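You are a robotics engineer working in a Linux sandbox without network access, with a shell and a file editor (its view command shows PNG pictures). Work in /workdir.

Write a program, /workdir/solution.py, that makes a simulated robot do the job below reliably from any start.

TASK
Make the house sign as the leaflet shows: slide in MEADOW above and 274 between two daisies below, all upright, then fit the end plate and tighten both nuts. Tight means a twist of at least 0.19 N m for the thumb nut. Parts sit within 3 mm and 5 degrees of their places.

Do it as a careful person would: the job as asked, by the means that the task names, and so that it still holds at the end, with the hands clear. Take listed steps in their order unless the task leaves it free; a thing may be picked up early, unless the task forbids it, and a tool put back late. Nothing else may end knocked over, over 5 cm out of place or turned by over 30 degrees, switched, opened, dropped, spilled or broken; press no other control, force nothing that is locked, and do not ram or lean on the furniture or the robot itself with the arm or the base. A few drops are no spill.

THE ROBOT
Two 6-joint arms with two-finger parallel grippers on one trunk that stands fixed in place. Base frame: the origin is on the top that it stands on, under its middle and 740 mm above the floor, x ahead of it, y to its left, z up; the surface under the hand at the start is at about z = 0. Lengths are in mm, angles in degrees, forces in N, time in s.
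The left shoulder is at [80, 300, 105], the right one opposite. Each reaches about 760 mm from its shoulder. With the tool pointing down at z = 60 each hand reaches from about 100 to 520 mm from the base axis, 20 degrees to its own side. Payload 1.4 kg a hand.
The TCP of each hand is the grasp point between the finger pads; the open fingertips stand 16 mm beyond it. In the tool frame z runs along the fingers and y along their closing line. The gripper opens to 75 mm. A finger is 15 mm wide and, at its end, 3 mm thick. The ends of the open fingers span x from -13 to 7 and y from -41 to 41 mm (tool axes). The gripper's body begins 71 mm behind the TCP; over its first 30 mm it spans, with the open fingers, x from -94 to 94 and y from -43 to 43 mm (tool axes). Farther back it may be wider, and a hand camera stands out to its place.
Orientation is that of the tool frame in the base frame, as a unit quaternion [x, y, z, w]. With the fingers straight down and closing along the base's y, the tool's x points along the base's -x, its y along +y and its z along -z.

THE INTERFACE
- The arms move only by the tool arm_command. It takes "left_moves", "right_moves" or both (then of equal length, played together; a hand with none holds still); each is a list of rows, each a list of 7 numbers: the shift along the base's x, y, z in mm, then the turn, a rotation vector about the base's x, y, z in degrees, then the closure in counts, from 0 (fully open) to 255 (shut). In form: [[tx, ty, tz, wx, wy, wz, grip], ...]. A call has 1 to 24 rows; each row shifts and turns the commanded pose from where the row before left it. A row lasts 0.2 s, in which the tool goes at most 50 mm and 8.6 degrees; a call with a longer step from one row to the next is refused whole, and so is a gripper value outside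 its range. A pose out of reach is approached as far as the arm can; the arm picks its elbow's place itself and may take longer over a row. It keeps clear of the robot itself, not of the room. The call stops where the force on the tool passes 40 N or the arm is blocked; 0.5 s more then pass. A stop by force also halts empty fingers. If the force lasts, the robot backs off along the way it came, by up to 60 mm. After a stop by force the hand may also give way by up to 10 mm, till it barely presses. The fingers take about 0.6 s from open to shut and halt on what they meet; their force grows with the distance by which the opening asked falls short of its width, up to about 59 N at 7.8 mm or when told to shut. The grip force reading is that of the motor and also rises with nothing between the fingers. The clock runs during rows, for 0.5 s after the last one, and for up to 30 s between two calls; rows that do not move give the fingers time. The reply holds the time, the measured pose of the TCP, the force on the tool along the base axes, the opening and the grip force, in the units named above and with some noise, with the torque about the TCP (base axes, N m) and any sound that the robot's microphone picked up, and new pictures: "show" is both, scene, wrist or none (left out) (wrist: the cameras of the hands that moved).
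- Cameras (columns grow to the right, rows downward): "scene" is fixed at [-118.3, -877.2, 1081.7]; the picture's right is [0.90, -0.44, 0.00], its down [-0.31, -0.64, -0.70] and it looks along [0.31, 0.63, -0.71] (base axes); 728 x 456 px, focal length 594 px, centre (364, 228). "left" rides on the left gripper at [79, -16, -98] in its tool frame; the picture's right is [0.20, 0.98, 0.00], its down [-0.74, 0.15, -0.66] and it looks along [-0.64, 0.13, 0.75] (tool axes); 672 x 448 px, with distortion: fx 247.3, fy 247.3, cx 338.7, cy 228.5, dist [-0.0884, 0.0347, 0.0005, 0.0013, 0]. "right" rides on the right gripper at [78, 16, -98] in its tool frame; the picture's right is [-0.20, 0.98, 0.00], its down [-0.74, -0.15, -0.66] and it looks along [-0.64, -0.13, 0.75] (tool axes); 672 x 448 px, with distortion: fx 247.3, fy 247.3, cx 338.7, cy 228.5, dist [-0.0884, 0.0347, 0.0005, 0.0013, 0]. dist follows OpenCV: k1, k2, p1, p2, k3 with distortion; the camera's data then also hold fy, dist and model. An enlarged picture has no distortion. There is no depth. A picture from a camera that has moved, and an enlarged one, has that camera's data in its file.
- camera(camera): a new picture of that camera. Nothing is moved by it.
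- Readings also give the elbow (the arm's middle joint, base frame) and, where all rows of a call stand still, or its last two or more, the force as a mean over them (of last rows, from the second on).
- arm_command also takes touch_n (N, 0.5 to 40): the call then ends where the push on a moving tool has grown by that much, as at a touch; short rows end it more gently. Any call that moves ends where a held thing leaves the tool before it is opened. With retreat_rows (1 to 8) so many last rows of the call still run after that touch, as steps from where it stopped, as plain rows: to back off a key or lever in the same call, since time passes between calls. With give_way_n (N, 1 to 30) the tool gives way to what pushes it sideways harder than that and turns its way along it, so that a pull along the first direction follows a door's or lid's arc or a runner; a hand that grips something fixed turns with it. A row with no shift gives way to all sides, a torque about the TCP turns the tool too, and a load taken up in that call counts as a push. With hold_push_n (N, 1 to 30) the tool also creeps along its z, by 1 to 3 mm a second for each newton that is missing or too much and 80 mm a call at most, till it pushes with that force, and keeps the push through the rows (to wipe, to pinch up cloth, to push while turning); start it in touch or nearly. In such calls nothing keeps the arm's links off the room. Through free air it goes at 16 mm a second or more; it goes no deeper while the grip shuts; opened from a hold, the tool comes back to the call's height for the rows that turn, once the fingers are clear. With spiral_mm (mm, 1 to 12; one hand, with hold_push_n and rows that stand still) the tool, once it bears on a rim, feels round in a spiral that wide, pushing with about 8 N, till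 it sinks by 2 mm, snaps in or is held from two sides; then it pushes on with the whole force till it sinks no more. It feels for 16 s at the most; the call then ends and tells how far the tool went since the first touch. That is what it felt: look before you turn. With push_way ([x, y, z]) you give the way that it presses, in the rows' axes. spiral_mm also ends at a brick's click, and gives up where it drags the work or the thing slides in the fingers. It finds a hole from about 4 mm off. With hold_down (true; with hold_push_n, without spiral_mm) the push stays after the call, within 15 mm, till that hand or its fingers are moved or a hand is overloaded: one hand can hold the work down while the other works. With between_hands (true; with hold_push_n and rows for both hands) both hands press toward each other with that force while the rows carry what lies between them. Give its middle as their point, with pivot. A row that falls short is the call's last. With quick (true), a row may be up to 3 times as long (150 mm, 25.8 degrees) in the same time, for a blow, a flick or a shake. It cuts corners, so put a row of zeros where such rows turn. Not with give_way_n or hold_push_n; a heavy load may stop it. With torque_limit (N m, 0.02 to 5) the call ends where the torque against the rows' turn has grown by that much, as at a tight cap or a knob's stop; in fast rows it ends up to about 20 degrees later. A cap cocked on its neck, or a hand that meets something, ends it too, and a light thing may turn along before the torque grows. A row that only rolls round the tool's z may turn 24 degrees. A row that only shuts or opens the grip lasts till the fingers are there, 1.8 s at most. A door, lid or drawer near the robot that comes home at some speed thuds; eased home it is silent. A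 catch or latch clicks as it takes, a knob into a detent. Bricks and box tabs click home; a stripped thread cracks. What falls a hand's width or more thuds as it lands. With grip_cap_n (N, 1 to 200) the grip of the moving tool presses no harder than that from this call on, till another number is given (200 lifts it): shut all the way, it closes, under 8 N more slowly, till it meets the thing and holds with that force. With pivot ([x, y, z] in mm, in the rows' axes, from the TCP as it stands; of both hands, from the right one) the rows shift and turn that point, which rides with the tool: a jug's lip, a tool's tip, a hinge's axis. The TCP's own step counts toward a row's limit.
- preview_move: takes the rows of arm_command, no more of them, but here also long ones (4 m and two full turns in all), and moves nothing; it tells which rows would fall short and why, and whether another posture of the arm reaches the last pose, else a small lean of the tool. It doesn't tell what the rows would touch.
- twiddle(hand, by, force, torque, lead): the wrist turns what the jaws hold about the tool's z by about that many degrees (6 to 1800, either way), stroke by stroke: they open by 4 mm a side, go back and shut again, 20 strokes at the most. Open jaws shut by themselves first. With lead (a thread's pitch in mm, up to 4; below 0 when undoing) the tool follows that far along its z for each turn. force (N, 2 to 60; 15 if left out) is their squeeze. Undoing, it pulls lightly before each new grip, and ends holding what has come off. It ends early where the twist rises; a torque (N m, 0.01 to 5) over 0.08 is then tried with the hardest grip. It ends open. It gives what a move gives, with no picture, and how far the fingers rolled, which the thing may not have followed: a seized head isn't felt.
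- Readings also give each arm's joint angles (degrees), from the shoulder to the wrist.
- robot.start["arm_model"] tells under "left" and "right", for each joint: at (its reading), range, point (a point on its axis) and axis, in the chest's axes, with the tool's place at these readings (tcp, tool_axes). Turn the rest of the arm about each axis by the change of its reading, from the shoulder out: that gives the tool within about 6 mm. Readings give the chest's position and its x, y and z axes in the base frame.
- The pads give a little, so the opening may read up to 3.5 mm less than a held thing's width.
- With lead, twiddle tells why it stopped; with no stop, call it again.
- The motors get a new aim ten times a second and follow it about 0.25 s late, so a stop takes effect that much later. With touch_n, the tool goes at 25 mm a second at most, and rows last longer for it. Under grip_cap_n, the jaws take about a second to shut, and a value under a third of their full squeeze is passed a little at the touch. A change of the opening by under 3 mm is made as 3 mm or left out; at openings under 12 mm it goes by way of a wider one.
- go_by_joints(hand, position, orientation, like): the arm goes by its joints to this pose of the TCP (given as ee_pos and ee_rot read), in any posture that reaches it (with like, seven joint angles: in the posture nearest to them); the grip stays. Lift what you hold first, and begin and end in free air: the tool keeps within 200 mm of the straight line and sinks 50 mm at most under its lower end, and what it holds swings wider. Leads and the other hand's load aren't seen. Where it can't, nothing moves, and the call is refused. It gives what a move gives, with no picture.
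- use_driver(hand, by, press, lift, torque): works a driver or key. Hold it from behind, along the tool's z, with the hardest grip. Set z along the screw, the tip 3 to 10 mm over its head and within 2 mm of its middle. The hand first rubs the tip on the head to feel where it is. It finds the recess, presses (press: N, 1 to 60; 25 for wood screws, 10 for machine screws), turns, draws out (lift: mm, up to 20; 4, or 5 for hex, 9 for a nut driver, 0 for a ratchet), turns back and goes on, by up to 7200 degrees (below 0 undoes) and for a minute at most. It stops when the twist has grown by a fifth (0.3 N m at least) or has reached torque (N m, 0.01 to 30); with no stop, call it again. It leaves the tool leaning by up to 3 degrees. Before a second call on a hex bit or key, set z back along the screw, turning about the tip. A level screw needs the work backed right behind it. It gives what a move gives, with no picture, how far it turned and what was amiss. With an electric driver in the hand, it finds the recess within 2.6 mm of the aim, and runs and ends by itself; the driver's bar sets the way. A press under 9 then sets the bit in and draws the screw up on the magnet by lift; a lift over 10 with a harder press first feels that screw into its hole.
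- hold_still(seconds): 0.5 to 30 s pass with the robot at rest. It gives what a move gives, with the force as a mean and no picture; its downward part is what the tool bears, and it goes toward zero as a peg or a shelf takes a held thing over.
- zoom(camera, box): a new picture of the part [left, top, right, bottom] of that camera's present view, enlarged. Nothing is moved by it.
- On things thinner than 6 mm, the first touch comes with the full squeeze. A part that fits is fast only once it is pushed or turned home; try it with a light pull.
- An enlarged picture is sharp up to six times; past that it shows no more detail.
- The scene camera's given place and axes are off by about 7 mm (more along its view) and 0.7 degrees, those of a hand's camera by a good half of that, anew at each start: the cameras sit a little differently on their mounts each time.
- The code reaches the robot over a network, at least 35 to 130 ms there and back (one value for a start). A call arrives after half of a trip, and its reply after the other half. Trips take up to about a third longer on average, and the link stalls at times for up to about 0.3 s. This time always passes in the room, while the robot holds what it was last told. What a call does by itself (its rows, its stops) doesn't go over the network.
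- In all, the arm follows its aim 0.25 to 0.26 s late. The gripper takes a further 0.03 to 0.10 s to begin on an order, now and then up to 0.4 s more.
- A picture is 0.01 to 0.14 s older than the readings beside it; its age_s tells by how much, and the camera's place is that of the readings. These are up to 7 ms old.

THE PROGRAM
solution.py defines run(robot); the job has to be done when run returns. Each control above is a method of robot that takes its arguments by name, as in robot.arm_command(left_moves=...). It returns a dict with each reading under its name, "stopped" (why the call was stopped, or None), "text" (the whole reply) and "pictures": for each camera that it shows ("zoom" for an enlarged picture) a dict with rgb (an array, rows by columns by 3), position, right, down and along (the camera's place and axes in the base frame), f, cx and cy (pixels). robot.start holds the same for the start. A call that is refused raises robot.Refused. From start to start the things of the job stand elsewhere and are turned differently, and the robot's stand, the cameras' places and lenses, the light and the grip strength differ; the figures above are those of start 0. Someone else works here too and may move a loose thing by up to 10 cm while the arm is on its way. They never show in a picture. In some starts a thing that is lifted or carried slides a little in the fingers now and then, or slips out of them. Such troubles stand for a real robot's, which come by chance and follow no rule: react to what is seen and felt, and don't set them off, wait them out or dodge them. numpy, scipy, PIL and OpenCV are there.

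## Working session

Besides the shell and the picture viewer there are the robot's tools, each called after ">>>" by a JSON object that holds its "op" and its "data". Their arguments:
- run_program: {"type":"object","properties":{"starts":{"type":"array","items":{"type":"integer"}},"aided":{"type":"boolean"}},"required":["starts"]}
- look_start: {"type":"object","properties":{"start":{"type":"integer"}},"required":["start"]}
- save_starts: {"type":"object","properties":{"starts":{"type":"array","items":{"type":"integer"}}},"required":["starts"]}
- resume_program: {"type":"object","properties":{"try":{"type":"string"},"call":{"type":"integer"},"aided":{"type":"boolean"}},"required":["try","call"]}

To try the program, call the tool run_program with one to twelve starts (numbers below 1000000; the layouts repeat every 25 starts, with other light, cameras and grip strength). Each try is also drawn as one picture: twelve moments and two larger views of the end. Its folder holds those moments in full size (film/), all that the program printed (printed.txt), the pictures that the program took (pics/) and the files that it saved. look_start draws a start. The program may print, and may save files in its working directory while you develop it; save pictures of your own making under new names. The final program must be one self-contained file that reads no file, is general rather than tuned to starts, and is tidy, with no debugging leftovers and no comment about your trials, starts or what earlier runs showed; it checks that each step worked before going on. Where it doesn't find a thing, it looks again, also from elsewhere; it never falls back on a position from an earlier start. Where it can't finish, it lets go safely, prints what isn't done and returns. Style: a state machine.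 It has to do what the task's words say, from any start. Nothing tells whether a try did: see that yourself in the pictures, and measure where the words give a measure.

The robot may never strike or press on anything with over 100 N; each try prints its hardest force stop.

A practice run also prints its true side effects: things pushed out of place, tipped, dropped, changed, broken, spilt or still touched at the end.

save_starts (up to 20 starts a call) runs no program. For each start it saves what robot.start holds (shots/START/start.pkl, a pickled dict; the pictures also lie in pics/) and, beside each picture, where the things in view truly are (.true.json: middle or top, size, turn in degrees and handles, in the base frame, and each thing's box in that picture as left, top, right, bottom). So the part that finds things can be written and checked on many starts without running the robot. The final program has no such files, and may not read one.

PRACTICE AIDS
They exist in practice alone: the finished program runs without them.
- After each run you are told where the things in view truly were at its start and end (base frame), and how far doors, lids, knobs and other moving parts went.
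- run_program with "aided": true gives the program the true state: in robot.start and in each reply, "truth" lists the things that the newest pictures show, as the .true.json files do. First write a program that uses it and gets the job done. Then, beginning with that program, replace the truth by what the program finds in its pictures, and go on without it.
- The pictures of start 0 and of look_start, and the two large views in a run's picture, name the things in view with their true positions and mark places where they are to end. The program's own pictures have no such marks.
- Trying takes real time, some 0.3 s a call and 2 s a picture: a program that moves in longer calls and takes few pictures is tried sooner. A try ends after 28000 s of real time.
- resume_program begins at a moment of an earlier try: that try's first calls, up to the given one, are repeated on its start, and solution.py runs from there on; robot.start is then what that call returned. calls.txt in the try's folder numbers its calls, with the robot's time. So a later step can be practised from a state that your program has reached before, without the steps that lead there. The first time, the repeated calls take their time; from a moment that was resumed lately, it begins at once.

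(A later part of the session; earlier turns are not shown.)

```bash
cd /workdir; cat dev/cfg.json; ls runs | tail -20; wc -l src/*.py; grep -n "def drag" -A75 src/i_job.py
```

```text
{}
046_start136
046_start139
046_start140
046_start141
047_start142
047_start144
047_start146
047_start147
047_start148
048_start145
048_start149
048_start154
048_start160
048_start162
049_start162
050_start112
050_start137
050_start187
050_start212
050_start237
   107 src/a_math.py
   239 src/b_arm.py
   176 src/c_shapes.py
   178 src/d_view.py
   327 src/e_find.py
   363 src/f_world.py
   392 src/g_plan.py
   208 src/h_work.py
   457 src/i_job.py
  2447 total
155:    def drag(self):
156-        """Press a fingertip on the thing and draw it toward the arm; the farther out, the more the arm gives."""
157-        arm, tool = self.arm, self.target @ self.grip.hold
158-        pressed = shift(z=-np.clip((apart(tool, shift(*arm.base)) / 120) ** 2, 10, 28)) @ tool
159-        arm.settle(shift(*lead_in(self.pull) / 5) @ tool, within=2)
160-        path = arm.solve(shift(*np.linspace(0, self.pull, int(length(self.pull) / 10) + 2).T) @ pressed)
161-        arm.follow(np.vstack([arm.straight(tool, pace=5), path[:1], path[:1]]), free=False)
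162-        touched = arm.tool()
163-        note("pressed", self.pull, *arm.miss(tool), arm.reply[arm.name + "_wrist_force"], 180 - tilt_of(tool))
164-        arm.follow(path[~np.isnan(path[:, 0])], free=False)
165-        note("dragged", *arm.miss(shift(*self.pull) @ tool), arm.reply[arm.name + "_wrist_force"])
166-        self.planner.shunned.append(self.aim)
167-        self.world.retire(self.mark)
168-        self.dragged_from[self.mark.label] = self.target
169-        self.world.marks.append(Mark(self.mark.label, shift(*arm.miss(touched)[0]) @ self.target))
170-        self.rise(arm)
171-        return self.choose
172-
173-    def tip_up(self):
174-        """Take a nut that lies upside down with the hand leaning one way, and stand it on its rim leaning the other way."""
175-        place, lower_rim = levelled(self.target), shift(z=-2.5)
176-        self.grip, tipped = self.planner.tipping(lower_rim @ place)
177-        self.lose(place)
178-        self.travel(self.arm, hover(place) @ self.grip.hold, self.grip.gap)
179-        view = self.close_up(place, 30)
180-        fit = fit_nut(view, inv(view.camera) @ place, NEAR, SHAPES["upturned nut"])
181-        note("upturned", view, [fit], untwist(inv(place) @ fit.pose), self.arm.name, tipped[:3, 3])
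182-        if fit.share < 0.75:
183-            raise Blocked(f"{self.step} is not seen where it was")
184-        self.take_hold(lower_rim @ shift(*(fit.pose - place)[:3, 3]) @ place @ self.grip.hold)
185-        self.rise(self.arm)
186-        self.travel(self.arm, shift(z=TRAVEL) @ tipped)
187-        self.lower(tipped, pace=4)
188-        self.release(LOOSE)
189-        self.lose(tipped)
190-        return self.search
191-
192-    def topple(self):
193-        """Push over a nut that stands on its rim, so that it falls on its boss."""
194-        arm, before, after = self.planner.toppling(self.target)
195-        self.lose(self.target @ shift(18))
196-        self.travel(arm, shift(z=TRAVEL - NUT_HEIGHT) @ before, 0)
197-        arm.settle(shift(z=12) @ before, within=1.5)
198-        arm.settle(before, within=1.5, tries=2)
199-        arm.follow(arm.straight(after, pace=3), free=False)
200-        self.rise(arm)
201-        return self.search
202-
203-    def grasp(self):
204-        """Take the thing up, drawing it from under the lips first if it has got there."""
205-        self.take_hold(self.target @ self.grip.hold)
206-        self.world.retire(self.mark)
207-        self.dragged_from.pop(self.mark.label, None)
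208-        arm, back = self.arm, self.under_lips(self.target).max() + 4
209-        if back > 0:
210-            arm.follow(arm.straight(shift(*back * self.world.frame.pose[:3, 0]) @ arm.tool(), pace=3), free=False)
211-        self.rise(arm)
212-        return self.carry
213-
214-    def carry(self):
215-        """Take the held thing over the frame, or over a place for a new grip."""
216-        self.grip.fits_frame &= self.grip.tries < 3
217-        in_frame, self.target = self.planner.choose_place(self.step, self.grip)
218-        note("to", in_frame, self.target[:3, 3], yaw_of(self.target))
219-        self.travel(self.arm, hover(self.world.frame.pose @ self.target if in_frame else self.target) @ self.grip.hold)
220-        if not self.grip.holds():
221-            raise Setback(f"{self.step} has slipped")
222-        if not in_frame:
223-            return self.put_down
224-        return {"plate": self.lay_plate, "nut": self.set_nut}.get(self.step.label, self.lay_tile)
225-
226-    def put_down(self):
227-        """Put the thing on the table, to take it up with a better grip."""
228-        grip, measured = self.grip, self.measure_hold()
229-        if self.lower(shift(z=max(-1, -grip.tips())) @ self.target @ grip.hold, pace=6) > 5.5 and measured:
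230-            self.world.room.bare &= ~footprint(self.target, 40)
```

```bash
cd /workdir; cat src/g_plan.py
```

```text
# ---------------------------------------------------------------- planning

TRAVEL = 54.0
LEANS = (-30, -15, 0, 15, 30, 41)
REGRASP, MOST_HAZARD = 3.0, 22.0
PAD, NO_LOAD = np.array([0, 0, 12.0]), np.zeros((0, 3))
NUT_GAP, NUT_TIPS, ARC_STEP = 39.0, RAIL_TOP + PLATE_THICK + 4, 7.5
TIPPED = shift(z=NUT_RADIUS - 1) @ turn(1, 78) @ shift(z=-7)
HAND_BULK = np.vstack([grid((-94, -55, -15, 14), (-43, 0, 43), (-71,)), grid((-94, -44, 6), (-43, 43), (-110,)),
                       grid((55, 97), (-32, 32), (-80, -118)), grid((-84, -4), (-40, 40), (-165, -225))])

LINK_BULK = {2: grid((-28,), (-33, 33), (100, 170, 245)), 3: np.vstack([grid((-36, 36), (-36, 36), (0, 74)), (-88, 0, 76)])}

# The robot keeps balls (middle, radius) on a moving arm out of capsules (two ends, radius) around the rest of it.
FINGER_BALLS = np.array([(-2, 0, 8, 2), (2, 8, -30, 1), (-31, 3, -25, 6), (-81, 14, -62, 9), (-7, 12, -62, 11)])
PALM_BALLS = np.array([(-79, 23, -75, 13), (-39, 6, -86, 29), (-5, 33, -75, 2)])
CAMERA_BALLS = np.array([(89, -17, -113, 6), (86, -28, -109, 1), (37, -12, -108, 2), (-46, 0, -142, 24)])
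LINK_BALLS = {2: np.array([(-60, 0, 130, 29)]), 3: np.array([(-59, 0, 76, 31), (21, 0, 53, 25), (-7, 0, 10, 44)])}
MAST = ((-11, 0, 6, 5, 0, 26, 58), (-5, 0, 33, -1, 0, 81, 41), (3, 0, 84, -117, 0, 426, 27))
FOOT = ((-1, 92, -62, -1, -92, -62, 32), (21, 84, -61, 21, -84, -61, 31))
LIMBS = {0: (15, 23, -4, 15, -23, -4, 43), 1: (9, 0, -5, -16, 0, 262, 46), 2: (-55, 0, 0, -60, 0, 260, 60),
         6: (-20, 0, -200, 0, 0, -60, 130)}


def hand_points(gap):
    racks = grid((-92,), np.linspace(-1, 1, 5) * (gap / 2 + 22), (-49,))
    return np.vstack([finger_hull(1, gap), finger_hull(-1, gap), racks, HAND_BULK])


def clearance(arm, links, others, gap):
    """Least distance between an arm and the rest of the robot, from the poses of both arms' links."""
    half = np.vstack([FINGER_BALLS + (0, gap / 2, 0, 0), PALM_BALLS])
    groups = {6: np.vstack([half, half * (1, -1, 1, 1), CAMERA_BALLS * (1, arm.side, 1, 1)]), **LINK_BALLS}
    middles = np.concatenate([apply(links[k], balls[:, :3]) for k, balls in groups.items()], -2)
    radii = np.concatenate([balls[:, 3] for balls in groups.values()])

    def distance(T, capsule, count=None):
        start, end = np.split(apply(T, np.reshape(capsule[:6], (2, 3))), 2, -2)
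        offsets, axis = middles[..., :count, :] - start, end - start
        along = np.clip(offsets @ np.swapaxes(axis, -1, -2) / length(axis)[..., None] ** 2, 0, 1)
        return (length(offsets - along * axis) - radii[:count]).min(-1) - capsule[6]
    feet = [shift(*np.reshape(chain[0], (-1, 4, 4))[0, :3, 3]) for chain in (links, others)]
    return np.min([distance(np.eye(4), capsule) for capsule in MAST]
                  + [distance(T, capsule) for T in feet for capsule in FOOT]
                  + [distance(others[k], capsule) for k, capsule in LIMBS.items()]
                  + [distance(links[k], LIMBS[k], len(groups[6])) for k in (0, 1)], 0)


def hover(T):
    """The pose raised so that it can be carried over all the parts."""
    return shift(z=max(TRAVEL - T[2, 3], 28)) @ T


def lead_in(pull):
    """From where a fingertip comes down on a thing that it is to drag: from the side that the pull goes to."""
    return 40 * pull / length(pull)[..., None] + TRAVEL * Z


def cheapest(plans):
    """Of plans that begin with their effort, the rest of the easiest one."""
    effort, *rest = min(plans, key=lambda plan: plan[0])
    if not np.isfinite(effort):
        raise Setback("a thing lies out of reach")
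    return rest


class Step:
    """One part of the job: where it is laid in the frame, and where it ends."""

    def __init__(self, label, laid, final=None, last=False):
        self.label, self.laid, self.final, self.last = label, laid, laid if final is None else final, last

    def __str__(self):
        return {"plate": "the end plate", "nut": "a thumb nut"}.get(self.label, f"the {self.label} tile")

    def on_track(self, T):
        """Whether a pose in the frame lies on the way from where the thing is laid to where it ends."""
        nearest = np.clip(T[:3, 3], *np.sort([self.laid[:3, 3], self.final[:3, 3]], 0))
        turned = wrap(yaw_of(T), SYMMETRY.get(self.label, 360))
        return (np.abs(T[:3, 3] - nearest) < (9, 5, 6)).all() and abs(turned) < 8 and tilt_of(T) < 9


def leaflet_steps():
    steps = []
    for y, row in ((CHANNEL_Y, "MEADOW"), (-CHANNEL_Y, ("daisy", "2", "7", "4", "daisy"))):
        for k, label in enumerate(row):
            final = shift(WIDTHS[label] * (k + 0.5) - CHANNEL_END, y, FLOOR)
            steps.append(Step(label, shift(CHANNEL_END + 4.7 + WIDTHS[label] / 2, y, FLOOR), final, k == len(row) - 1))
    steps.append(Step("plate", shift(STUD_X, 0, RAIL_TOP)))
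    return steps + [Step("nut", shift(STUD_X, y, STUD_TOP), shift(STUD_X, y, RAIL_TOP + PLATE_THICK))
                    for y in (STUD_Y, -STUD_Y)]


class Grip:
    """A way for one arm to hold a thing: `hold` is the tool's pose in the thing's frame.

    The steepest lean is for reaching far; it takes the thing by its near end."""

    def __init__(self, arm, label, side, lean):
        self.arm, self.label, self.lean, self.steep, self.tries = arm, label, lean, lean > 30, 0
        across = side % 180 == 90
        sizes = {"nut": (2 * NUT_RADIUS, 0), "plate": (14, 50)}.get(label) or (WIDTHS[label], TILE_LENGTH)
        self.width, extent = sizes if across or label == "nut" else sizes[::-1]
        self.gap = min(self.width + 16, OPEN)
        off_centre = self.steep * max(extent / 2 - 13, 0)
        self.hold = turn(2, side) @ shift(-off_centre) @ upright(0, lean) @ shift(*-PAD)
        self.level = {"nut": 4.5, "plate": PLATE_THICK + 2.5}.get(label, 2.0)
        self.hold[2, 3] += self.level - self.tips()
        self.fits_frame = (across or label == "nut") and -15 <= lean <= 30
        self.cost = 0.6 * (lean / 30) ** 2 + 0.5 * (lean < -15)

    def tips(self):
        """Height of the fingertips over the thing's underside."""
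        return apply(self.hold, finger_hull(1, self.width))[:, 2].min()

    def holds(self):
        """Whether the shut fingers stand as far apart as the thing is wide."""
        return -5 < self.arm.gap - self.width < 2


class Pusher(Grip):
    """The shut fingers behind a tile: `hold` is the tool's pose from the foot of the tile's rear edge."""

    def __init__(self, arm, side, lean):
        super().__init__(arm, "M", side, lean)
        self.width = self.gap = 0
        sections = np.vstack([finger_hull(1, 0), finger_hull(-1, 0)]).reshape(2, -1, 4, 3)
        ends = apply(self.hold, np.linspace(sections[:, 0], sections[:, 1], 17).reshape(-1, 3))
        low = ends[ends[:, 2] < TILE_THICK - 1]
        front = low[low[:, 0] < low[:, 0].min() + 0.5].mean(0)
        self.hold = shift(-front[0], -front[1], 1) @ self.hold
        overhang = front[0] - ends[ends[:, 2] < TILE_THICK + 7, 0].min()
        self.fits_frame = overhang < 6
        self.cost += 0.2 * overhang + 0.6 * (side % 180 != 90)


def grips(arms, label):
    sides = {"nut": range(0, 360, 30), "plate": (90, 270)}.get(label, range(0, 360, 90))
    return [Grip(arm, label, side, lean) for arm in arms for side in sides for lean in LEANS]


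class Planner:
    """Chooses grips, places to put a thing down for a new grip, views, and ways through the air."""

    def __init__(self, world):
        self.world, self.shunned, self.parks = world, [], {}

    def hazard(self, arm, q, gap, load=NO_LOAD):
        """How badly the arm crowds the room and the robot itself, both as the motors read it and as it truly is."""
        other = next(other for other in self.world.arms if other is not arm)
        links, park, room = arm.links(q), self.parks.get(other, other.q), self.world.room
        free = np.minimum(clearance(arm, arm.chain(q), other.chain(park), gap), clearance(arm, links, other.links(park), gap) + 10)
        cost = (np.clip(12 - free, 0, None) / 3) ** 2
        if room:
            hand = apply(links[-1], np.vstack([hand_points(gap), load]))
            limbs = [apply(links[k], bulk) for k, bulk in LINK_BULK.items()]
            cost += 0.3 * room.intrusion(hand) + (room.collision(np.concatenate([hand, *limbs], -2)) / 18) ** 2
        return cost

    def effort(self, arm, tools, gap, lift=TRAVEL, caution=1):
        """How awkward it is to work at tool poses and `lift` mm over them; infinite out of reach."""
        q = arm.solve(np.stack([tools, shift(z=lift) @ tools]))
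        slack = np.minimum(q - JOINT_LOW, JOINT_HIGH - q).min(0)
        cost = 2 * (np.clip(1 - slack / (10, 10, 12, 4, 10, 12), 0, None) ** 2).sum(-1) + 0.3 * (q[0, ..., 5] / 116) ** 2
        folded, stretched = np.clip(-10 - q[..., 1].min(0), 0, None), np.clip(42 - q[..., 2].min(0), 0, None)
        cost = np.array(cost + 0.05 * folded + (stretched / 6) ** 2)
        reached = ~np.isnan(cost)
        if reached.any():
            hazard = self.hazard(arm, q[:, reached], gap).max(0)
            cost[reached] += np.where(hazard < MOST_HAZARD, caution * hazard, np.inf)
        for who, T in self.shunned:
            alike = (apart(tools, T) < 45) & (np.abs(tools - T)[..., :3, :3].max((-1, -2)) < 0.2)
            cost += 4 * alike * (who is arm)
        return np.where(np.isnan(cost), np.inf, cost)

    def crowding(self, tools, gap, mark):
        """How deep the hand would reach into the other things, with a margin that grows away from the fingertips."""
        hand, depth = hand_points(gap), np.zeros(np.shape(tools)[:-2])
        hand = hand[apply(tools, hand)[..., 2].reshape(-1, len(hand)).min(0) < STUD_TOP]
        margins = (4 + 0.2 * (TIP - hand[:, 2]))[:, None, None] * (1, 1, 0)
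        for other in self.world.marks:
            near = inside(other, tools, 130)
            if other is not mark and near.any():
                local, boxes = apply(inv(other.pose) @ tools[near], hand)[..., None, :], SHAPES[other.label].boxes
                within = np.minimum(local - boxes[:, 0] + 99 * Z, boxes[:, 1] - local) + margins
                depth[near] += within.min(-1).max((-1, -2), initial=0)
        return depth

    # -- taking and laying

    def spots(self, label, own):
        """Poses on the bare table where a thing can be put down with room for the fingers."""
        half, others = SHAPES[label].half, (mark for mark in self.world.marks if mark is not own)
        leeway = distance_to(np.any([~self.world.room.bare, *(footprint(m.pose, SHAPES[m.label].half) for m in others)], 0))
        spine = grid((0,), np.linspace(-1, 1, 5) * (half[1] - half[0]), (0,))
        places, kept = shift(*grid(np.arange(100, 700, 25), np.arange(-700, 701, 25)).T), []
        for yaw in np.arange(0, SYMMETRY.get(label, 360), 30):
            free = (leeway[cells(apply(places @ turn(2, yaw), spine))] > 1.4 * half[0] + 24).all(1)
            while free.any():
                kept.append(places[free.argmax()] @ turn(2, yaw))
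                free &= apart(places, kept[-1]) > 60
        return np.reshape(kept, (-1, 4, 4))

    def at_frame(self, grip, places):
        """Effort of working with a grip at poses in the frame; over a nut the hand should be upright, its camera on the frame's side."""
        tools = places @ grip.hold
        cost = self.effort(grip.arm, self.world.frame.pose @ tools, min(grip.gap, grip.width + 12), TRAVEL - FLOOR) + grip.cost
        if grip.label == "nut":
            cost += (length((tools @ shift(-60))[..., :2, 3] - (100, 0)) / 80) ** 2 + abs(grip.lean) / 4
        return cost if grip.fits_frame else cost + np.inf

    def laying(self, step, grip):
        """Effort of laying the thing in the frame with a grip, and the best pose for it there."""
        turns = {"nut": np.arange(0, 360, 30), "plate": (0, 180)}.get(step.label, (0,))
        places = step.laid @ turn(2, np.array(turns))
        cost = self.at_frame(grip, places)
        return cost.min(), places[cost.argmin()]

    def relays(self, step, choices, direct, own):
        """Places for a new grip, the effort that remains from each, and that which remains with each grip."""
        spots = self.spots(step.label, own)
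        table = self.taking(choices, spots, own) + [[2 * grip.steep] for grip in choices]
        onward = direct
        for _ in range(3):
            rest = REGRASP + (table + onward[:, None]).min(0)
            onward = np.minimum(direct, (table + rest).min(1, initial=np.inf))
        return spots, rest, onward

    def taking(self, choices, places, own, lift=TRAVEL):
        """Effort of taking a thing at places with each of some grips; `own` is its mark."""
        return np.array([self.effort(grip.arm, places @ grip.hold, grip.gap, lift) + grip.cost
                         + 0.8 * self.crowding(places @ grip.hold, grip.gap, own) for grip in choices])

    def choose_grip(self, step, mark):
        """The best grip on a thing where it lies, and the whole effort of the step with it."""
        choices = grips(self.world.arms, step.label)
        for grip in choices:
            grip.gap -= 6 * isinstance(mark, Perch)
        taking = self.taking(choices, mark.pose, mark, hover(mark.pose)[2, 3] - mark.pose[2, 3])
        onward = np.array([self.laying(step, grip)[0] for grip in choices])
        if (taking + onward).min() > taking.min() + onward.min() + REGRASP:
            onward = self.relays(step, choices, onward, mark)[2]
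        return choices[(taking + onward).argmin()], (taking + onward).min()

    def choose_place(self, step, grip):
        """Where to take a held thing: (True, pose in the frame) or (False, pose on the table)."""
        choices = grips(self.world.arms, step.label)
        direct = np.array([self.laying(step, choice)[0] for choice in choices])
        cost, place = self.laying(step, grip)
        if cost < direct.min() + REGRASP:
            return True, place
        spots, rest, _ = self.relays(step, choices, direct, None)
        here = self.taking([grip], spots, None)[0] + apart(spots, grip.arm.tool()) / 600
        total = here + np.minimum(rest, 1000)
        if not np.isfinite(min(cost, total.min(initial=np.inf))):
            raise Setback(f"there is no place to take {step} to")
        return (True, place) if cost <= total.min(initial=np.inf) else (False, spots[total.argmin()])

    def touching(self, mark, arm, gap):
        """The least effort of setting a fingertip on a thing's top and the grip for it, by a random search that narrows."""
        shape, hand, chance = SHAPES[mark.label], hand_points(gap), np.random.default_rng(0)
        draws = chance.uniform(-1, 1, (16000, 5))
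        for spread in 0.3 * 0.8 ** np.arange(14):
            headings, leans, rolls = (draws[:, :3] * (180, 25, 120) + (0, 35, 0)).T
            spots, slants = draws[:, 3:] * (shape.half - 8), upright(headings, leans) @ turn(2, rolls)
            tops = np.max([high[2] * (np.abs(spots) < high[:2] + 3).all(1) for _, high in shape.boxes], 0)
            holds = shift(*spots.T, tops) @ slants @ shift(-2, np.sign(slants[:, 2, 1]) * (gap / 2 + 1), -TIP)
            headroom = apply(mark.pose @ holds, hand[hand[:, 2] < -30])[..., 2].min(1)
            cost = self.effort(arm, mark.pose @ holds, gap, 10, 4) + self.crowding(mark.pose @ holds, gap, mark) + leans / 30
            cost += length(spots - (12 - shape.half.min()) * turn(2, headings)[:, :2, 0]) / 15 + gap / 40
            cost += np.where(headroom > 0, np.clip(22 - headroom, 0, None) / 3, np.inf)
            steps = np.linspace(0, spread, 25)[:, None, None] * chance.normal(size=(25, 20, 5))
            draws = np.clip(draws[cost.argsort()[:20]] + steps, -1, 1).reshape(-1, 5)
        grip = Grip(arm, mark.label, 0, 0)
        grip.hold, grip.gap = holds[cost.argmin()], gap
        note("touch", arm.name, gap, cost.min(), *(v[cost.argmin()] for v in (wrap(headings + yaw_of(mark.pose)), leans, rolls, spots, headroom)))
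        return cost.min(), grip

    def choose_drag(self, mark):
        """For a thing too far off or too cramped to grip well: a fingertip on its top, and a pull that frees it."""
        arms, shape, choices = self.world.arms, SHAPES[mark.label], grips(self.world.arms, mark.label)
        taking = self.taking(choices, mark.pose, mark).min()
        if taking < 5:
            return None
        cost, grip = min((self.touching(mark, arm, gap) for arm in arms for gap in (0, OPEN)), key=lambda plan: plan[0])
        if not cost < taking:
            return None
        fingers = (mark.pose @ grip.hold)[:2, 2]
        bearings, spans = grid(range(-105, 106, 7), range(40, 221, 20)).T
        pulls = -spans[:, None] * turn(2, np.degrees(np.arctan2(*fingers[::-1])) + bearings)[:, :3, 0]
        trails = shift(*np.moveaxis(np.linspace(0, pulls, 9)[1:], -1, 0)) @ mark.pose
        cost = np.minimum(self.taking(choices, trails[-1], mark).min(0), 12 + apart(trails[-1], shift(*grip.arm.base)) / 50)
        cost += spans / 120 + (bearings / 100) ** 2 + self.effort(grip.arm, trails @ grip.hold, grip.gap, 10, 4).max(0)
        cost += self.crowding(shift(z=-8) @ trails @ grip.hold, grip.gap, mark).max(0)
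        for share in (0.3, 1):
            cost += self.effort(grip.arm, shift(*share * lead_in(pulls).T) @ mark.pose @ grip.hold, grip.gap, 0) / 2
        cost += 3 * self.world.room.intrusion(apply(trails, shape.hull(8))).max(0)
        for other in self.world.marks:
            met = inside(other, trails, length(shape.half)) & (other is not mark)
            cost += 6 * (met.mean(0) + met[-1])
        return (grip, pulls[cost.argmin()]) if np.isfinite(cost.min()) else None

    def tipping(self, T):
        """A steep grip on a nut, and a tool pose that leans so far back that the nut then stands on its rim."""
        places, plans = (self.spots("nut", None)[:, None] @ turn(2, np.arange(0, 360, 30))).reshape(-1, 4, 4) @ TIPPED, []
        for arm in self.world.arms:
            choices = [Grip(arm, "nut", side, LEANS[-1]) for side in range(0, 360, 30)]
            taking, leaving = self.taking(choices, T, None), self.taking(choices[:1], places, None)[0] + apart(places, T) / 200
            plans.append((taking.min() + leaving.min(), choices[taking.argmin()], places[leaving.argmin()] @ choices[0].hold))
        return cheapest(plans)

    def toppling(self, T):
        """An arm, and the poses of its shut fingers before and after they push over a nut that stands on its rim."""
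        yaws, leans = grid(range(0, 360, 30), (0, 15, 30)).T
        tools = T @ shift([[-20], [14]], 0, NUT_HEIGHT + 4) @ upright(yaws, leans) @ shift(-2, 0, -TIP)
        extra = self.crowding(tools, 0, None).max(0) + leans / 15
        return cheapest((cost, arm, *pair) for arm in self.world.arms
                        for cost, *pair in zip(self.effort(arm, tools, 0).max(0) + extra, *tools))

    # -- working on a thing in the frame

    def handler(self, label, *places):
        """The grip for looking at a thing at poses in the frame, and for pushing or turning it there."""
        arms, foot = self.world.arms, self.world.frame.pose @ shift(*places[0][:2, 3])
        arcs = {arm: len(self.arc(arm, foot)) if label == "nut" else 99 for arm in arms}
        pushers = (Pusher(arm, side, lean) for arm in arms for side in range(0, 360, 30) for lean in (-15, 0, 15, 30))

        def cost(grip):
            change = np.abs(grip.arm.solve(self.world.frame.pose @ places[0] @ grip.hold) - grip.arm.q).max()
            return self.at_frame(grip, np.array(places)).max() + np.nan_to_num(change) / 150 + 120 / (arcs[grip.arm] + 1)
        return min((grip for grip in (pushers if label in WIDTHS else grips(arms, label)) if grip.fits_frame), key=cost)

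    def arc(self, arm, foot):
        """A long clockwise run of tool poses with the fingers around the nut on a stud; they lean if that gains room."""
        choices = [Grip(arm, "nut", 0, lean) for lean in (0, 15, 30, -15)]
        holds = np.array([shift(z=NUT_TIPS - grip.level) @ grip.hold for grip in choices])
        tools = shift(*foot[:3, 3]) @ turn(2, -np.arange(0, 720, ARC_STEP)) @ holds[:, None]
        cost = self.effort(arm, tools, NUT_GAP, 0) + self.world.room.intrusion(apply(tools, hand_points(NUT_GAP)))
        runs = [(row, list(run)) for row, free in enumerate(cost < cost.min() + 2)
                for good, run in itertools.groupby(range(len(free)), key=free.item) if good]
        row, run = max(runs, key=lambda entry: min(len(entry[1]), 14) + len(entry[1]) / 50 - 2 * entry[0], default=(0, []))
        return tools[row, run]

    # -- searching and travelling

    def vantages(self, near):
        """Arms, tool poses and the places they look at: a given place from several sides, then all the table."""
        room, places = self.world.room, grid(np.arange(60, 850, 140), np.arange(-840, 841, 140))
        places = places[(distance_to(room.table) < 30)[cells(places)] & (room.afar[cells(places)] < 150)]
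        places = sorted(places, key=lambda place: length(place - near))
        yaws, leans, distances = grid(range(0, 360, 30), (0, 20, 40), (110, 220)).T
        used = collections.defaultdict(float)
        for place in [near] * 2 + places[:6] + [near] + places[6:] + places:
            tools = shift(*place) @ upright(yaws, leans) @ shift(18, 0, -distances)
            efforts = np.array([self.effort(arm, tools, OPEN, 0) for arm in self.world.arms])
            costs = np.where(efforts < 3.5, efforts + leans / 40 + distances / 25 + used[tuple(place)], np.inf)
            which, best = np.unravel_index(costs.argmin(), costs.shape)
            used[tuple(place)] += 3 * (np.abs(wrap(yaws - yaws[best])) < 80)
            if np.isfinite(costs.min()):
                yield self.world.arms[which], tools[best], place

    def routes(self, arm, ends):
        """Postures to pass between two others: none, drawn in toward the arm's foot, swung aside, or raised."""
        tools, outward = arm.tool(ends), turn(2, ends[:, 0])[:, :3, 0]
        radii = ((tools[:, :3, 3] - arm.base) * outward).sum(1)
        yield []
        for radius in (360, 280, 200):
            yield arm.solve(shift(*(outward * (radius - radii)[:, None]).T) @ tools)
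        for swung in (ends + (swing, 0, 0, 0, 0, 0) for swing in (-15, 15, -30, 30)):
            yield from (swung[:1], swung[1:], swung)
        yield arm.solve(shift(z=120) @ tools)

    def way(self, arm, goal, gap, load):
        """A path to a posture that keeps the arm and its load off the table and away from tall things."""
        points, ends = np.vstack([hand_points(gap), load]), np.array([arm.q, goal])
        low = min(apply(arm.tool(ends), points)[..., 2].min(), TRAVEL)
        best = np.inf, None, None
        for route in self.routes(arm, ends):
            path = arm.sweep([q for q in route if not np.isnan(q).any()] + [goal])
            trace = arm.tool(path)
            raised = arm.solve(shift(z=np.clip(low - apply(trace, points)[..., 2].min(1), 0, None)) @ trace)
            path = np.where(np.isnan(raised), path, raised)
            risk = self.hazard(arm, path, gap, load)
            risk += np.clip(low - 6 - apply(arm.tool(path), points)[..., 2].min(1), 0, None)
            best = min(best, (risk.sum() + 0.08 * len(path), risk.max(), path), key=lambda entry: entry[0])
            if risk.sum() < 0.5:
                break
        if best[1] > self.hazard(arm, ends, gap, load).max() + 20:
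            raise Blocked(f"the {arm.name} arm has no free way")
        return best[2]
```

```bash
cd /workdir; cat src/i_job.py
```

```text
# ---------------------------------------------------------------- the job

INWARD_VIEWS = ((-12, 0), (-25, -90), (-50, 0), (-70, 90))
OUTWARD_VIEWS = ((25, 90), (55, 0), (70, -90))
SCENE_BOXES = ([0, 0, 400, 250], [328, 0, 728, 250], [0, 206, 400, 456], [328, 206, 728, 456])
PUSH_TO, SWAY = 87.0, np.array([1.5, 3, 3, 1.5, 0, -2, -4, -4, -4, -2.5, -1, -1])
FREE, STIFF, TIGHT = range(3)
STIFF_TWIST, TIGHT_TWIST, FULL_TWIST = 0.25, 0.27, 0.35
PATIENCE = 20


class Job(Worker):
    """The state machine. Each state is a method that returns the next state; a Setback leads to `recover`."""

    def __init__(self, robot):
        super().__init__(robot)
        self.visits, self.trouble = collections.Counter(), None
        self.mark = self.target = self.pull = None
        self.empty_places, self.dragged_from, self.pushed, self.turned, self.feel = [], {}, False, 0, FREE

    def run(self, state):
        while state:
            self.visits[state.__name__] += 1
            if self.visits[state.__name__] > PATIENCE and state != self.choose:
                state = self.give_up
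            try:
                note("--", state.__name__, self.steps and self.step.label)
                state = state()
            except (Setback, self.robot.Refused) as trouble:
                note("SETBACK", trouble)
                self.trouble, state = trouble, self.recover

    # -- finding

    def survey(self):
        """Calibrate the cameras and the arms, and find all the parts and the room around them."""
        world, parks = self.world, self.planner.parks
        for arm in world.arms:
            self.go(arm, parks.setdefault(arm, lookout(arm, arm.side * arm.q[0])))
        wide, close = [world.look()], [world.look(box=part) for part in SCENE_BOXES]
        for arm in world.arms:
            whole, parts = self.scan(arm, INWARD_VIEWS)
            world.find_mount(arm, whole, parts)
            wide, close = wide + whole, close + parts
        world.take_in_tiles(close)
        world.draw_map(wide + close, ("frame",))
        for arm in world.arms:
            azimuths = [azimuth for azimuth in range(-10, 51, 10) if self.clear_air(arm, lookout(arm, azimuth))]
            parks[arm] = lookout(arm, max(azimuths)) if azimuths else parks[arm]
            whole, parts = self.scan(arm, OUTWARD_VIEWS)
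            world.take_in_tiles(parts)
            wide, close = wide + whole, close + parts
        world.draw_map(wide + close, ("frame", "plate", "nut"))
        note("marks", *[f"{m.label}:{len(m.sightings)}" for m in world.marks], [float(parks[a][0]) for a in world.arms])
        return self.choose

    def choose(self):
        """Decide how the present step goes on."""
        if not self.steps:
            return self.finish
        if not self.world.all(self.world.frame_label):
            return self.overview
        if self.stage == HELD:
            return self.carry
        if self.stage == LAID:
            return {"plate": self.check_plate, "nut": self.check_nut}.get(self.step.label, self.check_tile)
        plans = [(*self.planner.choose_grip(self.step, mark), mark) for mark in self.world.all(self.step.label)]
        if not plans:
            return self.search
        self.grip, effort, self.mark = min(plans, key=lambda plan: plan[1])
        note("grip", self.grip.arm.name, self.grip.width, self.grip.lean, effort, self.mark.pose[:3, 3])
        may_drag = not isinstance(self.mark, Perch) and self.visits["drag"] < 3 or not np.isfinite(effort)
        self.grip, self.pull = may_drag and self.planner.choose_drag(self.mark) or (self.grip, None)
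        if self.pull is None and not np.isfinite(effort):
            self.world.miss(self.mark)
            raise Setback(f"{self.step} is out of reach")
        return self.approach

    def search(self):
        """Look for the frame or the step's thing: first where it was last, then all over the table."""
        world = self.world
        label = self.step.label if world.all(world.frame_label) else world.frame_label
        if label in self.dragged_from:
            world.marks.append(Mark(label, self.dragged_from.pop(label)))
            return self.choose
        near = world.last_seen.get(label, np.mean([mark.pose for mark in world.marks] or [shift(300)], 0))
        for arm, tool, place in self.planner.vantages(near[:2, 3]):
            self.travel(arm, tool, OPEN)
            for fit in world.look_around(arm, label, place):
                if self.take_in(fit):
                    self.empty_places += [fit.pose] * (fit.label != label)
                    return {"standing nut": self.topple, "upturned nut": self.tip_up}.get(fit.label, self.choose)
        self.trouble = f"the {label} is not found" if label == world.frame_label else f"{self.step} is not found"
        return self.give_up

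    def overview(self):
        """Look for the frame from high up, as at the start."""
        world = self.world
        for arm, park in self.planner.parks.items():
            self.go(arm, park)
        views = [world.look(box=part) for part in SCENE_BOXES]
        for arm, bearings in itertools.product(world.arms, (INWARD_VIEWS, OUTWARD_VIEWS)):
            views += itertools.chain(*self.scan(arm, bearings))
        world.take_in_others(views, [world.frame_label])
        note("overview", *[mark.pose[:3, 3] for mark in world.all(world.frame_label)])
        return self.choose if world.all(world.frame_label) else self.search

    def take_in(self, fit):
        """Note where a thing has been found; False if it is a part of the sign, or has twice been a mistake."""
        if fit.label == self.world.frame_label:
            self.world.record(fit, 20)
            return True
        local, upright = inv(self.world.frame.pose) @ fit.pose, fit.label == self.step.label
        if upright and self.step.on_track(local):
            self.stage, self.rest = LAID, local
            return True
        fixed = inside(self.world.frame, fit.pose, 0) and (local[0, 3] < -CHANNEL_END or local[2, 3] < FLOOR - 5)
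        if (fixed or any(step.label == self.step.label and step.on_track(local) for step in self.done)
                or sum(apart(fit.pose, T) < 12 for T in self.empty_places) > 1):
            return False
        self.target = fit.pose
        if upright:
            self.world.record_close(fit)
        return True

    # -- fetching

    def approach(self):
        """Hover over the thing and see that it is still there."""
        mark, spread = self.mark, ASKEW if isinstance(self.mark, Perch) else NEAR
        above = hover(mark.pose) if self.pull is None else shift(*lead_in(self.pull)) @ mark.pose
        self.travel(self.arm, above @ self.grip.hold, self.grip.gap)
        view = self.close_up(mark.pose, 30)
        fits = [fit_known(view, mark.label, mark.pose, spread)]
        if not fits[0] or fits[0].share < 0.9:
            fits += find(view, mark.label, mark.pose[:2, 3], SHAPES[mark.label].half.max() + 45, spread, mark.pose[2, 3])
        note("measure", view, fits)
        fit = min((fit for fit in fits if fit and fit.label == mark.label),
                  key=lambda fit: apart(fit.pose, mark.pose) - 20 * fit.share, default=None)
        if not fit or not mark.matches(fit.pose, 20) or self.under_lips(fit.pose).min() > 12:
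            self.world.miss(mark)
            if fit and self.take_in(fit):
                return self.choose
            self.empty_places.append(mark.pose)
            raise Blocked(f"{self.step} is not seen where it was")
        self.target = fit.pose if spread is ASKEW else levelled(fit.pose)
        self.target = self.target @ turn(2, yaw_of(mark.pose) - yaw_of(mark.facing(fit.pose)))
        note("at", untwist(inv(mark.pose) @ self.target))
        mark.add(fit)
        self.world.calibrate(1)
        return self.grasp if self.pull is None else self.drag

    def drag(self):
        """Press a fingertip on the thing and draw it toward the arm; the farther out, the more the arm gives."""
        arm, tool = self.arm, self.target @ self.grip.hold
        pressed = shift(z=-np.clip((apart(tool, shift(*arm.base)) / 120) ** 2, 10, 28)) @ tool
        arm.settle(shift(*lead_in(self.pull) / 5) @ tool, within=2)
        path = arm.solve(shift(*np.linspace(0, self.pull, int(length(self.pull) / 10) + 2).T) @ pressed)
        arm.follow(np.vstack([arm.straight(tool, pace=5), path[:1], path[:1]]), free=False)
        touched = arm.tool()
        note("pressed", self.pull, *arm.miss(tool), arm.reply[arm.name + "_wrist_force"], 180 - tilt_of(tool))
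        arm.follow(path[~np.isnan(path[:, 0])], free=False)
        note("dragged", *arm.miss(shift(*self.pull) @ tool), arm.reply[arm.name + "_wrist_force"])
        self.planner.shunned.append(self.aim)
        self.world.retire(self.mark)
        self.dragged_from[self.mark.label] = self.target
        self.world.marks.append(Mark(self.mark.label, shift(*arm.miss(touched)[0]) @ self.target))
        self.rise(arm)
        return self.choose

    def tip_up(self):
        """Take a nut that lies upside down with the hand leaning one way, and stand it on its rim leaning the other way."""
        place, lower_rim = levelled(self.target), shift(z=-2.5)
        self.grip, tipped = self.planner.tipping(lower_rim @ place)
        self.lose(place)
        self.travel(self.arm, hover(place) @ self.grip.hold, self.grip.gap)
        view = self.close_up(place, 30)
        fit = fit_nut(view, inv(view.camera) @ place, NEAR, SHAPES["upturned nut"])
        note("upturned", view, [fit], untwist(inv(place) @ fit.pose), self.arm.name, tipped[:3, 3])
        if fit.share < 0.75:
            raise Blocked(f"{self.step} is not seen where it was")
        self.take_hold(lower_rim @ shift(*(fit.pose - place)[:3, 3]) @ place @ self.grip.hold)
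        self.rise(self.arm)
        self.travel(self.arm, shift(z=TRAVEL) @ tipped)
        self.lower(tipped, pace=4)
        self.release(LOOSE)
        self.lose(tipped)
        return self.search

    def topple(self):
        """Push over a nut that stands on its rim, so that it falls on its boss."""
        arm, before, after = self.planner.toppling(self.target)
        self.lose(self.target @ shift(18))
        self.travel(arm, shift(z=TRAVEL - NUT_HEIGHT) @ before, 0)
        arm.settle(shift(z=12) @ before, within=1.5)
        arm.settle(before, within=1.5, tries=2)
        arm.follow(arm.straight(after, pace=3), free=False)
        self.rise(arm)
        return self.search

    def grasp(self):
        """Take the thing up, drawing it from under the lips first if it has got there."""
        self.take_hold(self.target @ self.grip.hold)
        self.world.retire(self.mark)
        self.dragged_from.pop(self.mark.label, None)
        arm, back = self.arm, self.under_lips(self.target).max() + 4
        if back > 0:
            arm.follow(arm.straight(shift(*back * self.world.frame.pose[:3, 0]) @ arm.tool(), pace=3), free=False)
        self.rise(arm)
        return self.carry

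    def carry(self):
        """Take the held thing over the frame, or over a place for a new grip."""
        self.grip.fits_frame &= self.grip.tries < 3
        in_frame, self.target = self.planner.choose_place(self.step, self.grip)
        note("to", in_frame, self.target[:3, 3], yaw_of(self.target))
        self.travel(self.arm, hover(self.world.frame.pose @ self.target if in_frame else self.target) @ self.grip.hold)
        if not self.grip.holds():
            raise Setback(f"{self.step} has slipped")
        if not in_frame:
            return self.put_down
        return {"plate": self.lay_plate, "nut": self.set_nut}.get(self.step.label, self.lay_tile)

    def put_down(self):
        """Put the thing on the table, to take it up with a better grip."""
        grip, measured = self.grip, self.measure_hold()
        if self.lower(shift(z=max(-1, -grip.tips())) @ self.target @ grip.hold, pace=6) > 5.5 and measured:
            self.world.room.bare &= ~footprint(self.target, 40)
            raise Setback("the place on the table is taken")
        self.world.marks.append(Mark(grip.label, self.arm.tool() @ inv(grip.hold)))
        self.release(LOOSE)
        return self.choose

    def take_again(self):
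        """The thing lies badly in the frame and has to be taken up once more."""
        self.world.marks.append(Perch(self.step.label, self.seen @ self.rest))
        self.stage = LOOSE
        return self.choose

    # -- tiles

    def lay_tile(self):
        """Lay the tile in front of its channel, and work it from side to side so that it drops between the low rails."""
        arm = self.arm
        self.line_up()
        place = self.seen @ self.target
        arm.settle(shift(z=7) @ place @ self.grip.hold)
        if self.lower(shift(z=-1.5) @ place @ self.grip.hold, pace=3) > 7.5:
            raise Setback("something lies in front of the channel")
        aside = np.sign((inv(self.seen) @ arm.tool() @ arm.mount)[1, 3] - self.target[1, 3]) * SWAY
        path = arm.solve(place @ shift(0, aside, -2) @ self.grip.hold)
        arm.follow(np.vstack([arm.q, path[~np.isnan(path[:, 0])]]), free=False)
        note("swayed", arm.miss(place @ self.grip.hold)[0] @ place[:3, :3], arm.reply[arm.name + "_wrist_force"])
        self.rest, self.pushed = self.target, False
        self.release(LAID)
        return self.check_tile

    def check_tile(self):
        """See whether the tile is far enough in its channel, or else lies so that it can be slid in."""
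        step, half = self.step, WIDTHS[self.step.label] / 2
        ends = shift((PUSH_TO, self.rest[0, 3] + half + 7), step.laid[1, 3], FLOOR)
        self.inspect(IN_CHANNEL if self.rest[0, 3] - half < CHANNEL_END - 8 else ASKEW, *ends)
        x, y = self.rest[:2, 3]
        if x + half < CHANNEL_END + (0.6 if step.last else -6):
            return self.advance
        on_rail = abs((y - step.laid[1, 3]) / 3.5 + untwist(self.rest)[3] / 12) > 0.75
        askew = on_rail or tilt_of(self.rest) > 8 or abs(yaw_of(self.rest)) > 6
        if x - half > CHANNEL_END - 7 and (askew or self.pushed):
            return self.take_again
        return self.slide_tile

    def slide_tile(self):
        """Push the tile, and those before it, along the channel with the shut fingertips."""
        arm, y, half = self.arm, self.step.laid[1, 3], WIDTHS[self.step.label] / 2

        def behind(rear, lift=0):
            return self.seen @ shift(rear, y, FLOOR + lift) @ self.grip.hold
        rear = self.rest[0, 3] + half
        arm.follow(arm.straight(behind(rear + 7, 30)))
        arm.settle(behind(rear + 7, 10), within=1.5)
        if self.lower(behind(rear + 7), pace=5) > 4:
            raise Blocked("the fingers do not get behind the tile")
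        end, sink, self.pushed = PUSH_TO - min(3 * (self.visits["slide_tile"] - 1), 6), 0, True
        for stop in np.linspace(rear, end, int((rear - end) / 16) + 2):
            arm.follow(arm.straight(behind(stop, -sink), pace=6), free=False)
            lag, _, height = arm.miss(behind(stop))[0] @ self.seen[:3, :3]
            note("push", stop, self.seen[:3, :3].T @ arm.miss(behind(stop))[0], arm.reply[arm.name + "_wrist_force"], sink)
            reached, sink = stop + lag, np.clip(sink + height - 0.5, 0, 4)
            self.rest = shift(min(rear, reached + 4) - half, y, FLOOR)
            if lag > 12:
                break
        arm.follow(arm.straight(behind(reached + 8, 1), pace=6), free=False)
        self.rise(arm)
        return self.check_tile

    # -- the end plate

    def lay_plate(self):
        """Lower the end plate over both studs, drawn back against them so that it passes the ends of the lips."""
        self.line_up()
        self.thread_on(shift(z=STUD_TOP - RAIL_TOP) @ self.seen @ self.target)
        for off_lips in (2, 4.5):
            tool = self.seen @ shift(off_lips) @ self.target @ self.grip.hold
            self.arm.follow(self.arm.straight(shift(z=LIP_TOP + 4 - RAIL_TOP) @ tool, pace=3), free=False)
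            height = self.lower(shift(z=-2) @ tool, pace=3)
            if height < 5:
                break
        if height > 8.5:
            raise Setback("the end plate does not go down on the studs")
        self.rest = self.target
        self.release(LAID, by=14)
        return self.check_plate

    def check_plate(self):
        """See whether the plate lies flat on the rails."""
        self.inspect(ON_STUDS)
        offset = self.rest[:3, 3] - self.step.laid[:3, 3]
        if tilt_of(self.rest) > 2.5 or length(offset[:2]) > 2.8 or offset[2] > 3:
            return self.take_again
        self.world.close_frame()
        return self.advance

    # -- nuts

    def set_nut(self):
        """Slide the nut onto the tip of its stud."""
        view = self.line_up().without([apply(self.arm.tool() @ inv(self.grip.hold), SHAPES["nut"].hull(1.2))])
        foot = self.seen @ shift(z=-STUD_TOP) @ self.target
        stud = fit_stud(view, inv(view.camera) @ foot)
        note("stud", view, [stud], stud and (inv(self.seen) @ stud.pose)[:3, 3])
        if not stud and self.visits["set_nut"] < 3:
            raise Blocked("the stud is not seen")
        self.thread_on((stud.pose if stud else foot) @ shift(z=STUD_TOP))
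        self.rest, self.turned, self.feel = shift(z=-6) @ self.target, 0, FREE
        self.release(LAID, by=12)
        return self.check_nut

    def check_nut(self):
        """See that the nut sits on its stud, and once it feels tight, that it is down on the plate."""
        self.inspect(ON_STUD)
        offset = self.rest[:3, 3] - self.step.final[:3, 3]
        if length(offset[:2]) > 7:
            return self.take_again
        if self.feel == TIGHT and (offset[2] < 3.5 or self.turned > 1800):
            return self.advance
        return self.turn_nut if self.feel == FREE else self.tighten_nut

    def around_nut(self):
        """Bring the open fingers around the nut; the arc of tool poses for turning it, and the index of this one."""
        arm = self.arm
        arc = self.planner.arc(arm, self.seen @ shift(*self.rest[:2, 3]))
        note("arc", len(arc) * ARC_STEP, arm.name, len(arc) and 180 - tilt_of(arc[0]))
        if len(arc) < 6:
            raise Blocked("there is no room to turn the nut")
        late, beyond = np.arange(len(arc)) - max(len(arc) - 9, 0), np.isnan(arm.solve(shift(z=28) @ arc)[:, 0])
        at = (np.abs(wrap(yaw_of(arc) - yaw_of(arm.tool()))) + 100 * late.clip(0) + 2000 * beyond).argmin()
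        self.travel(arm, shift(z=28) @ arc[at], NUT_GAP)
        arm.settle(shift(z=20) @ arc[at], within=1.5)
        if self.lower(arc[at], pace=6) > 4:
            raise Blocked("the fingers do not get around the nut")
        return arc, at

    def leave_nut(self, feel):
        self.feel, self.rest = feel, self.step.final
        self.arm.set_gap(NUT_GAP)
        self.rise(self.arm)
        return self.check_nut

    def turn_nut(self):
        """Run the nut down stroke by stroke, until the twist stops the hand."""
        arm, (arc, at), turned = self.arm, self.around_nut(), self.turned
        pressed, back = arm.solve(shift(z=-min(2 + turned // 2500, 5)) @ arc), arm.solve(arc)
        with contextlib.suppress(Resisted):
            while self.turned < turned + 2800:
                self.aim = arm, arc[0]
                arm.set_gap(NUT_GAP)
                arm.follow(back[:at + 1:2][::-1], free=False, quick=True)
                self.pinch()
                self.aim, at = (arm, arc[-1]), len(arc) - 1
                arm.follow(pressed[::-2][::-1][1:], free=False, quick=True, torque_limit=STIFF_TWIST)
                self.turned += at * ARC_STEP
                note("stroke", self.turned, arm.miss(arc[at])[0], arm.reply[arm.name + "_moment"], arm.reply[arm.name + "_wrist_force"], arm.gap)
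        self.turned += np.abs(back - arm.q).max(1).argmin() * ARC_STEP
        if turned + 200 < self.turned < 2800:
            self.visits.clear()
        return self.leave_nut(STIFF)

    def tighten_nut(self):
        """Turn on in small steps and read the twist; the fingers bite hardest once on every facet of the rim."""
        arm, (arc, at), hardest = self.arm, self.around_nut(), 0
        axis = shift(*(self.seen @ self.rest)[:3, 3])
        self.pinch()
        for angle in np.arange(3, min(46, (len(arc) - 1 - at) * ARC_STEP + 1), 3):
            arm.follow(arm.solve(axis @ turn(2, [-angle]) @ inv(axis) @ arc[at]), free=False)
            hardest = max(hardest, arm.reply[arm.name + "_moment"][2])
            note("twist", angle, arm.reply[arm.name + "_moment"], wrap(yaw_of(arm.tool()) - yaw_of(arc[at])) + angle, arm.gap)
            if hardest >= FULL_TWIST:
                break
        return self.leave_nut(TIGHT if hardest >= TIGHT_TWIST else FREE)

    # -- going on, and ending

    def advance(self):
        """The step is done."""
        self.done.append(self.steps.pop(0))
        self.stage, self.empty_places, self.turned, self.feel = LOOSE, [], 0, FREE
        self.visits.clear()
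        return self.choose

    def recover(self):
        """See whether the hand still has its thing, shun a pose that did not work, and back off upward."""
        if self.stage == HELD:
            self.arm.set_gap(0)
            if not self.grip.holds():
                self.lose(self.arm.tool())
                self.aim = None
        if isinstance(self.trouble, Blocked) and self.aim:
            self.planner.shunned.append(self.aim)
        self.aim = None
        for arm in self.world.arms:
            if not len(self.load(arm)) and 5 < arm.gap < OPEN - 2:
                arm.set_gap(min(arm.gap + 10, OPEN))
            self.rise(arm)
        return self.choose if self.world.room else self.survey

    def give_up(self):
        """Put what is held back where it was taken from, and tell what is not done."""
        attempt = contextlib.suppress(Setback, self.robot.Refused)
        if self.stage == HELD:
            with attempt:
                self.rise(self.arm)
                self.travel(self.arm, hover(self.mark.pose) @ self.grip.hold)
            with attempt:
                tool = self.arm.tool()
                self.lower(shift(z=-apply(tool, self.load(self.arm))[:, 2].min()) @ tool, pace=6)
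            with attempt:
                self.release(LOOSE)
        print(f"Stopped, since {self.trouble or 'a step keeps failing'}. Not in place:", ", ".join(map(str, self.steps)))
        return self.finish

    def finish(self):
        """Take both hands clear."""
        for arm, park in self.planner.parks.items():
            with contextlib.suppress(Setback, self.robot.Refused):
                if arm.gap > 5:
                    arm.set_gap(min(arm.gap + 10, OPEN))
                self.rise(arm)
                self.go(arm, park)
        if not self.steps:
            print("The sign is assembled and both nuts are tight.")


def run(robot):
    job = Job(robot)
    job.run(job.survey)
```

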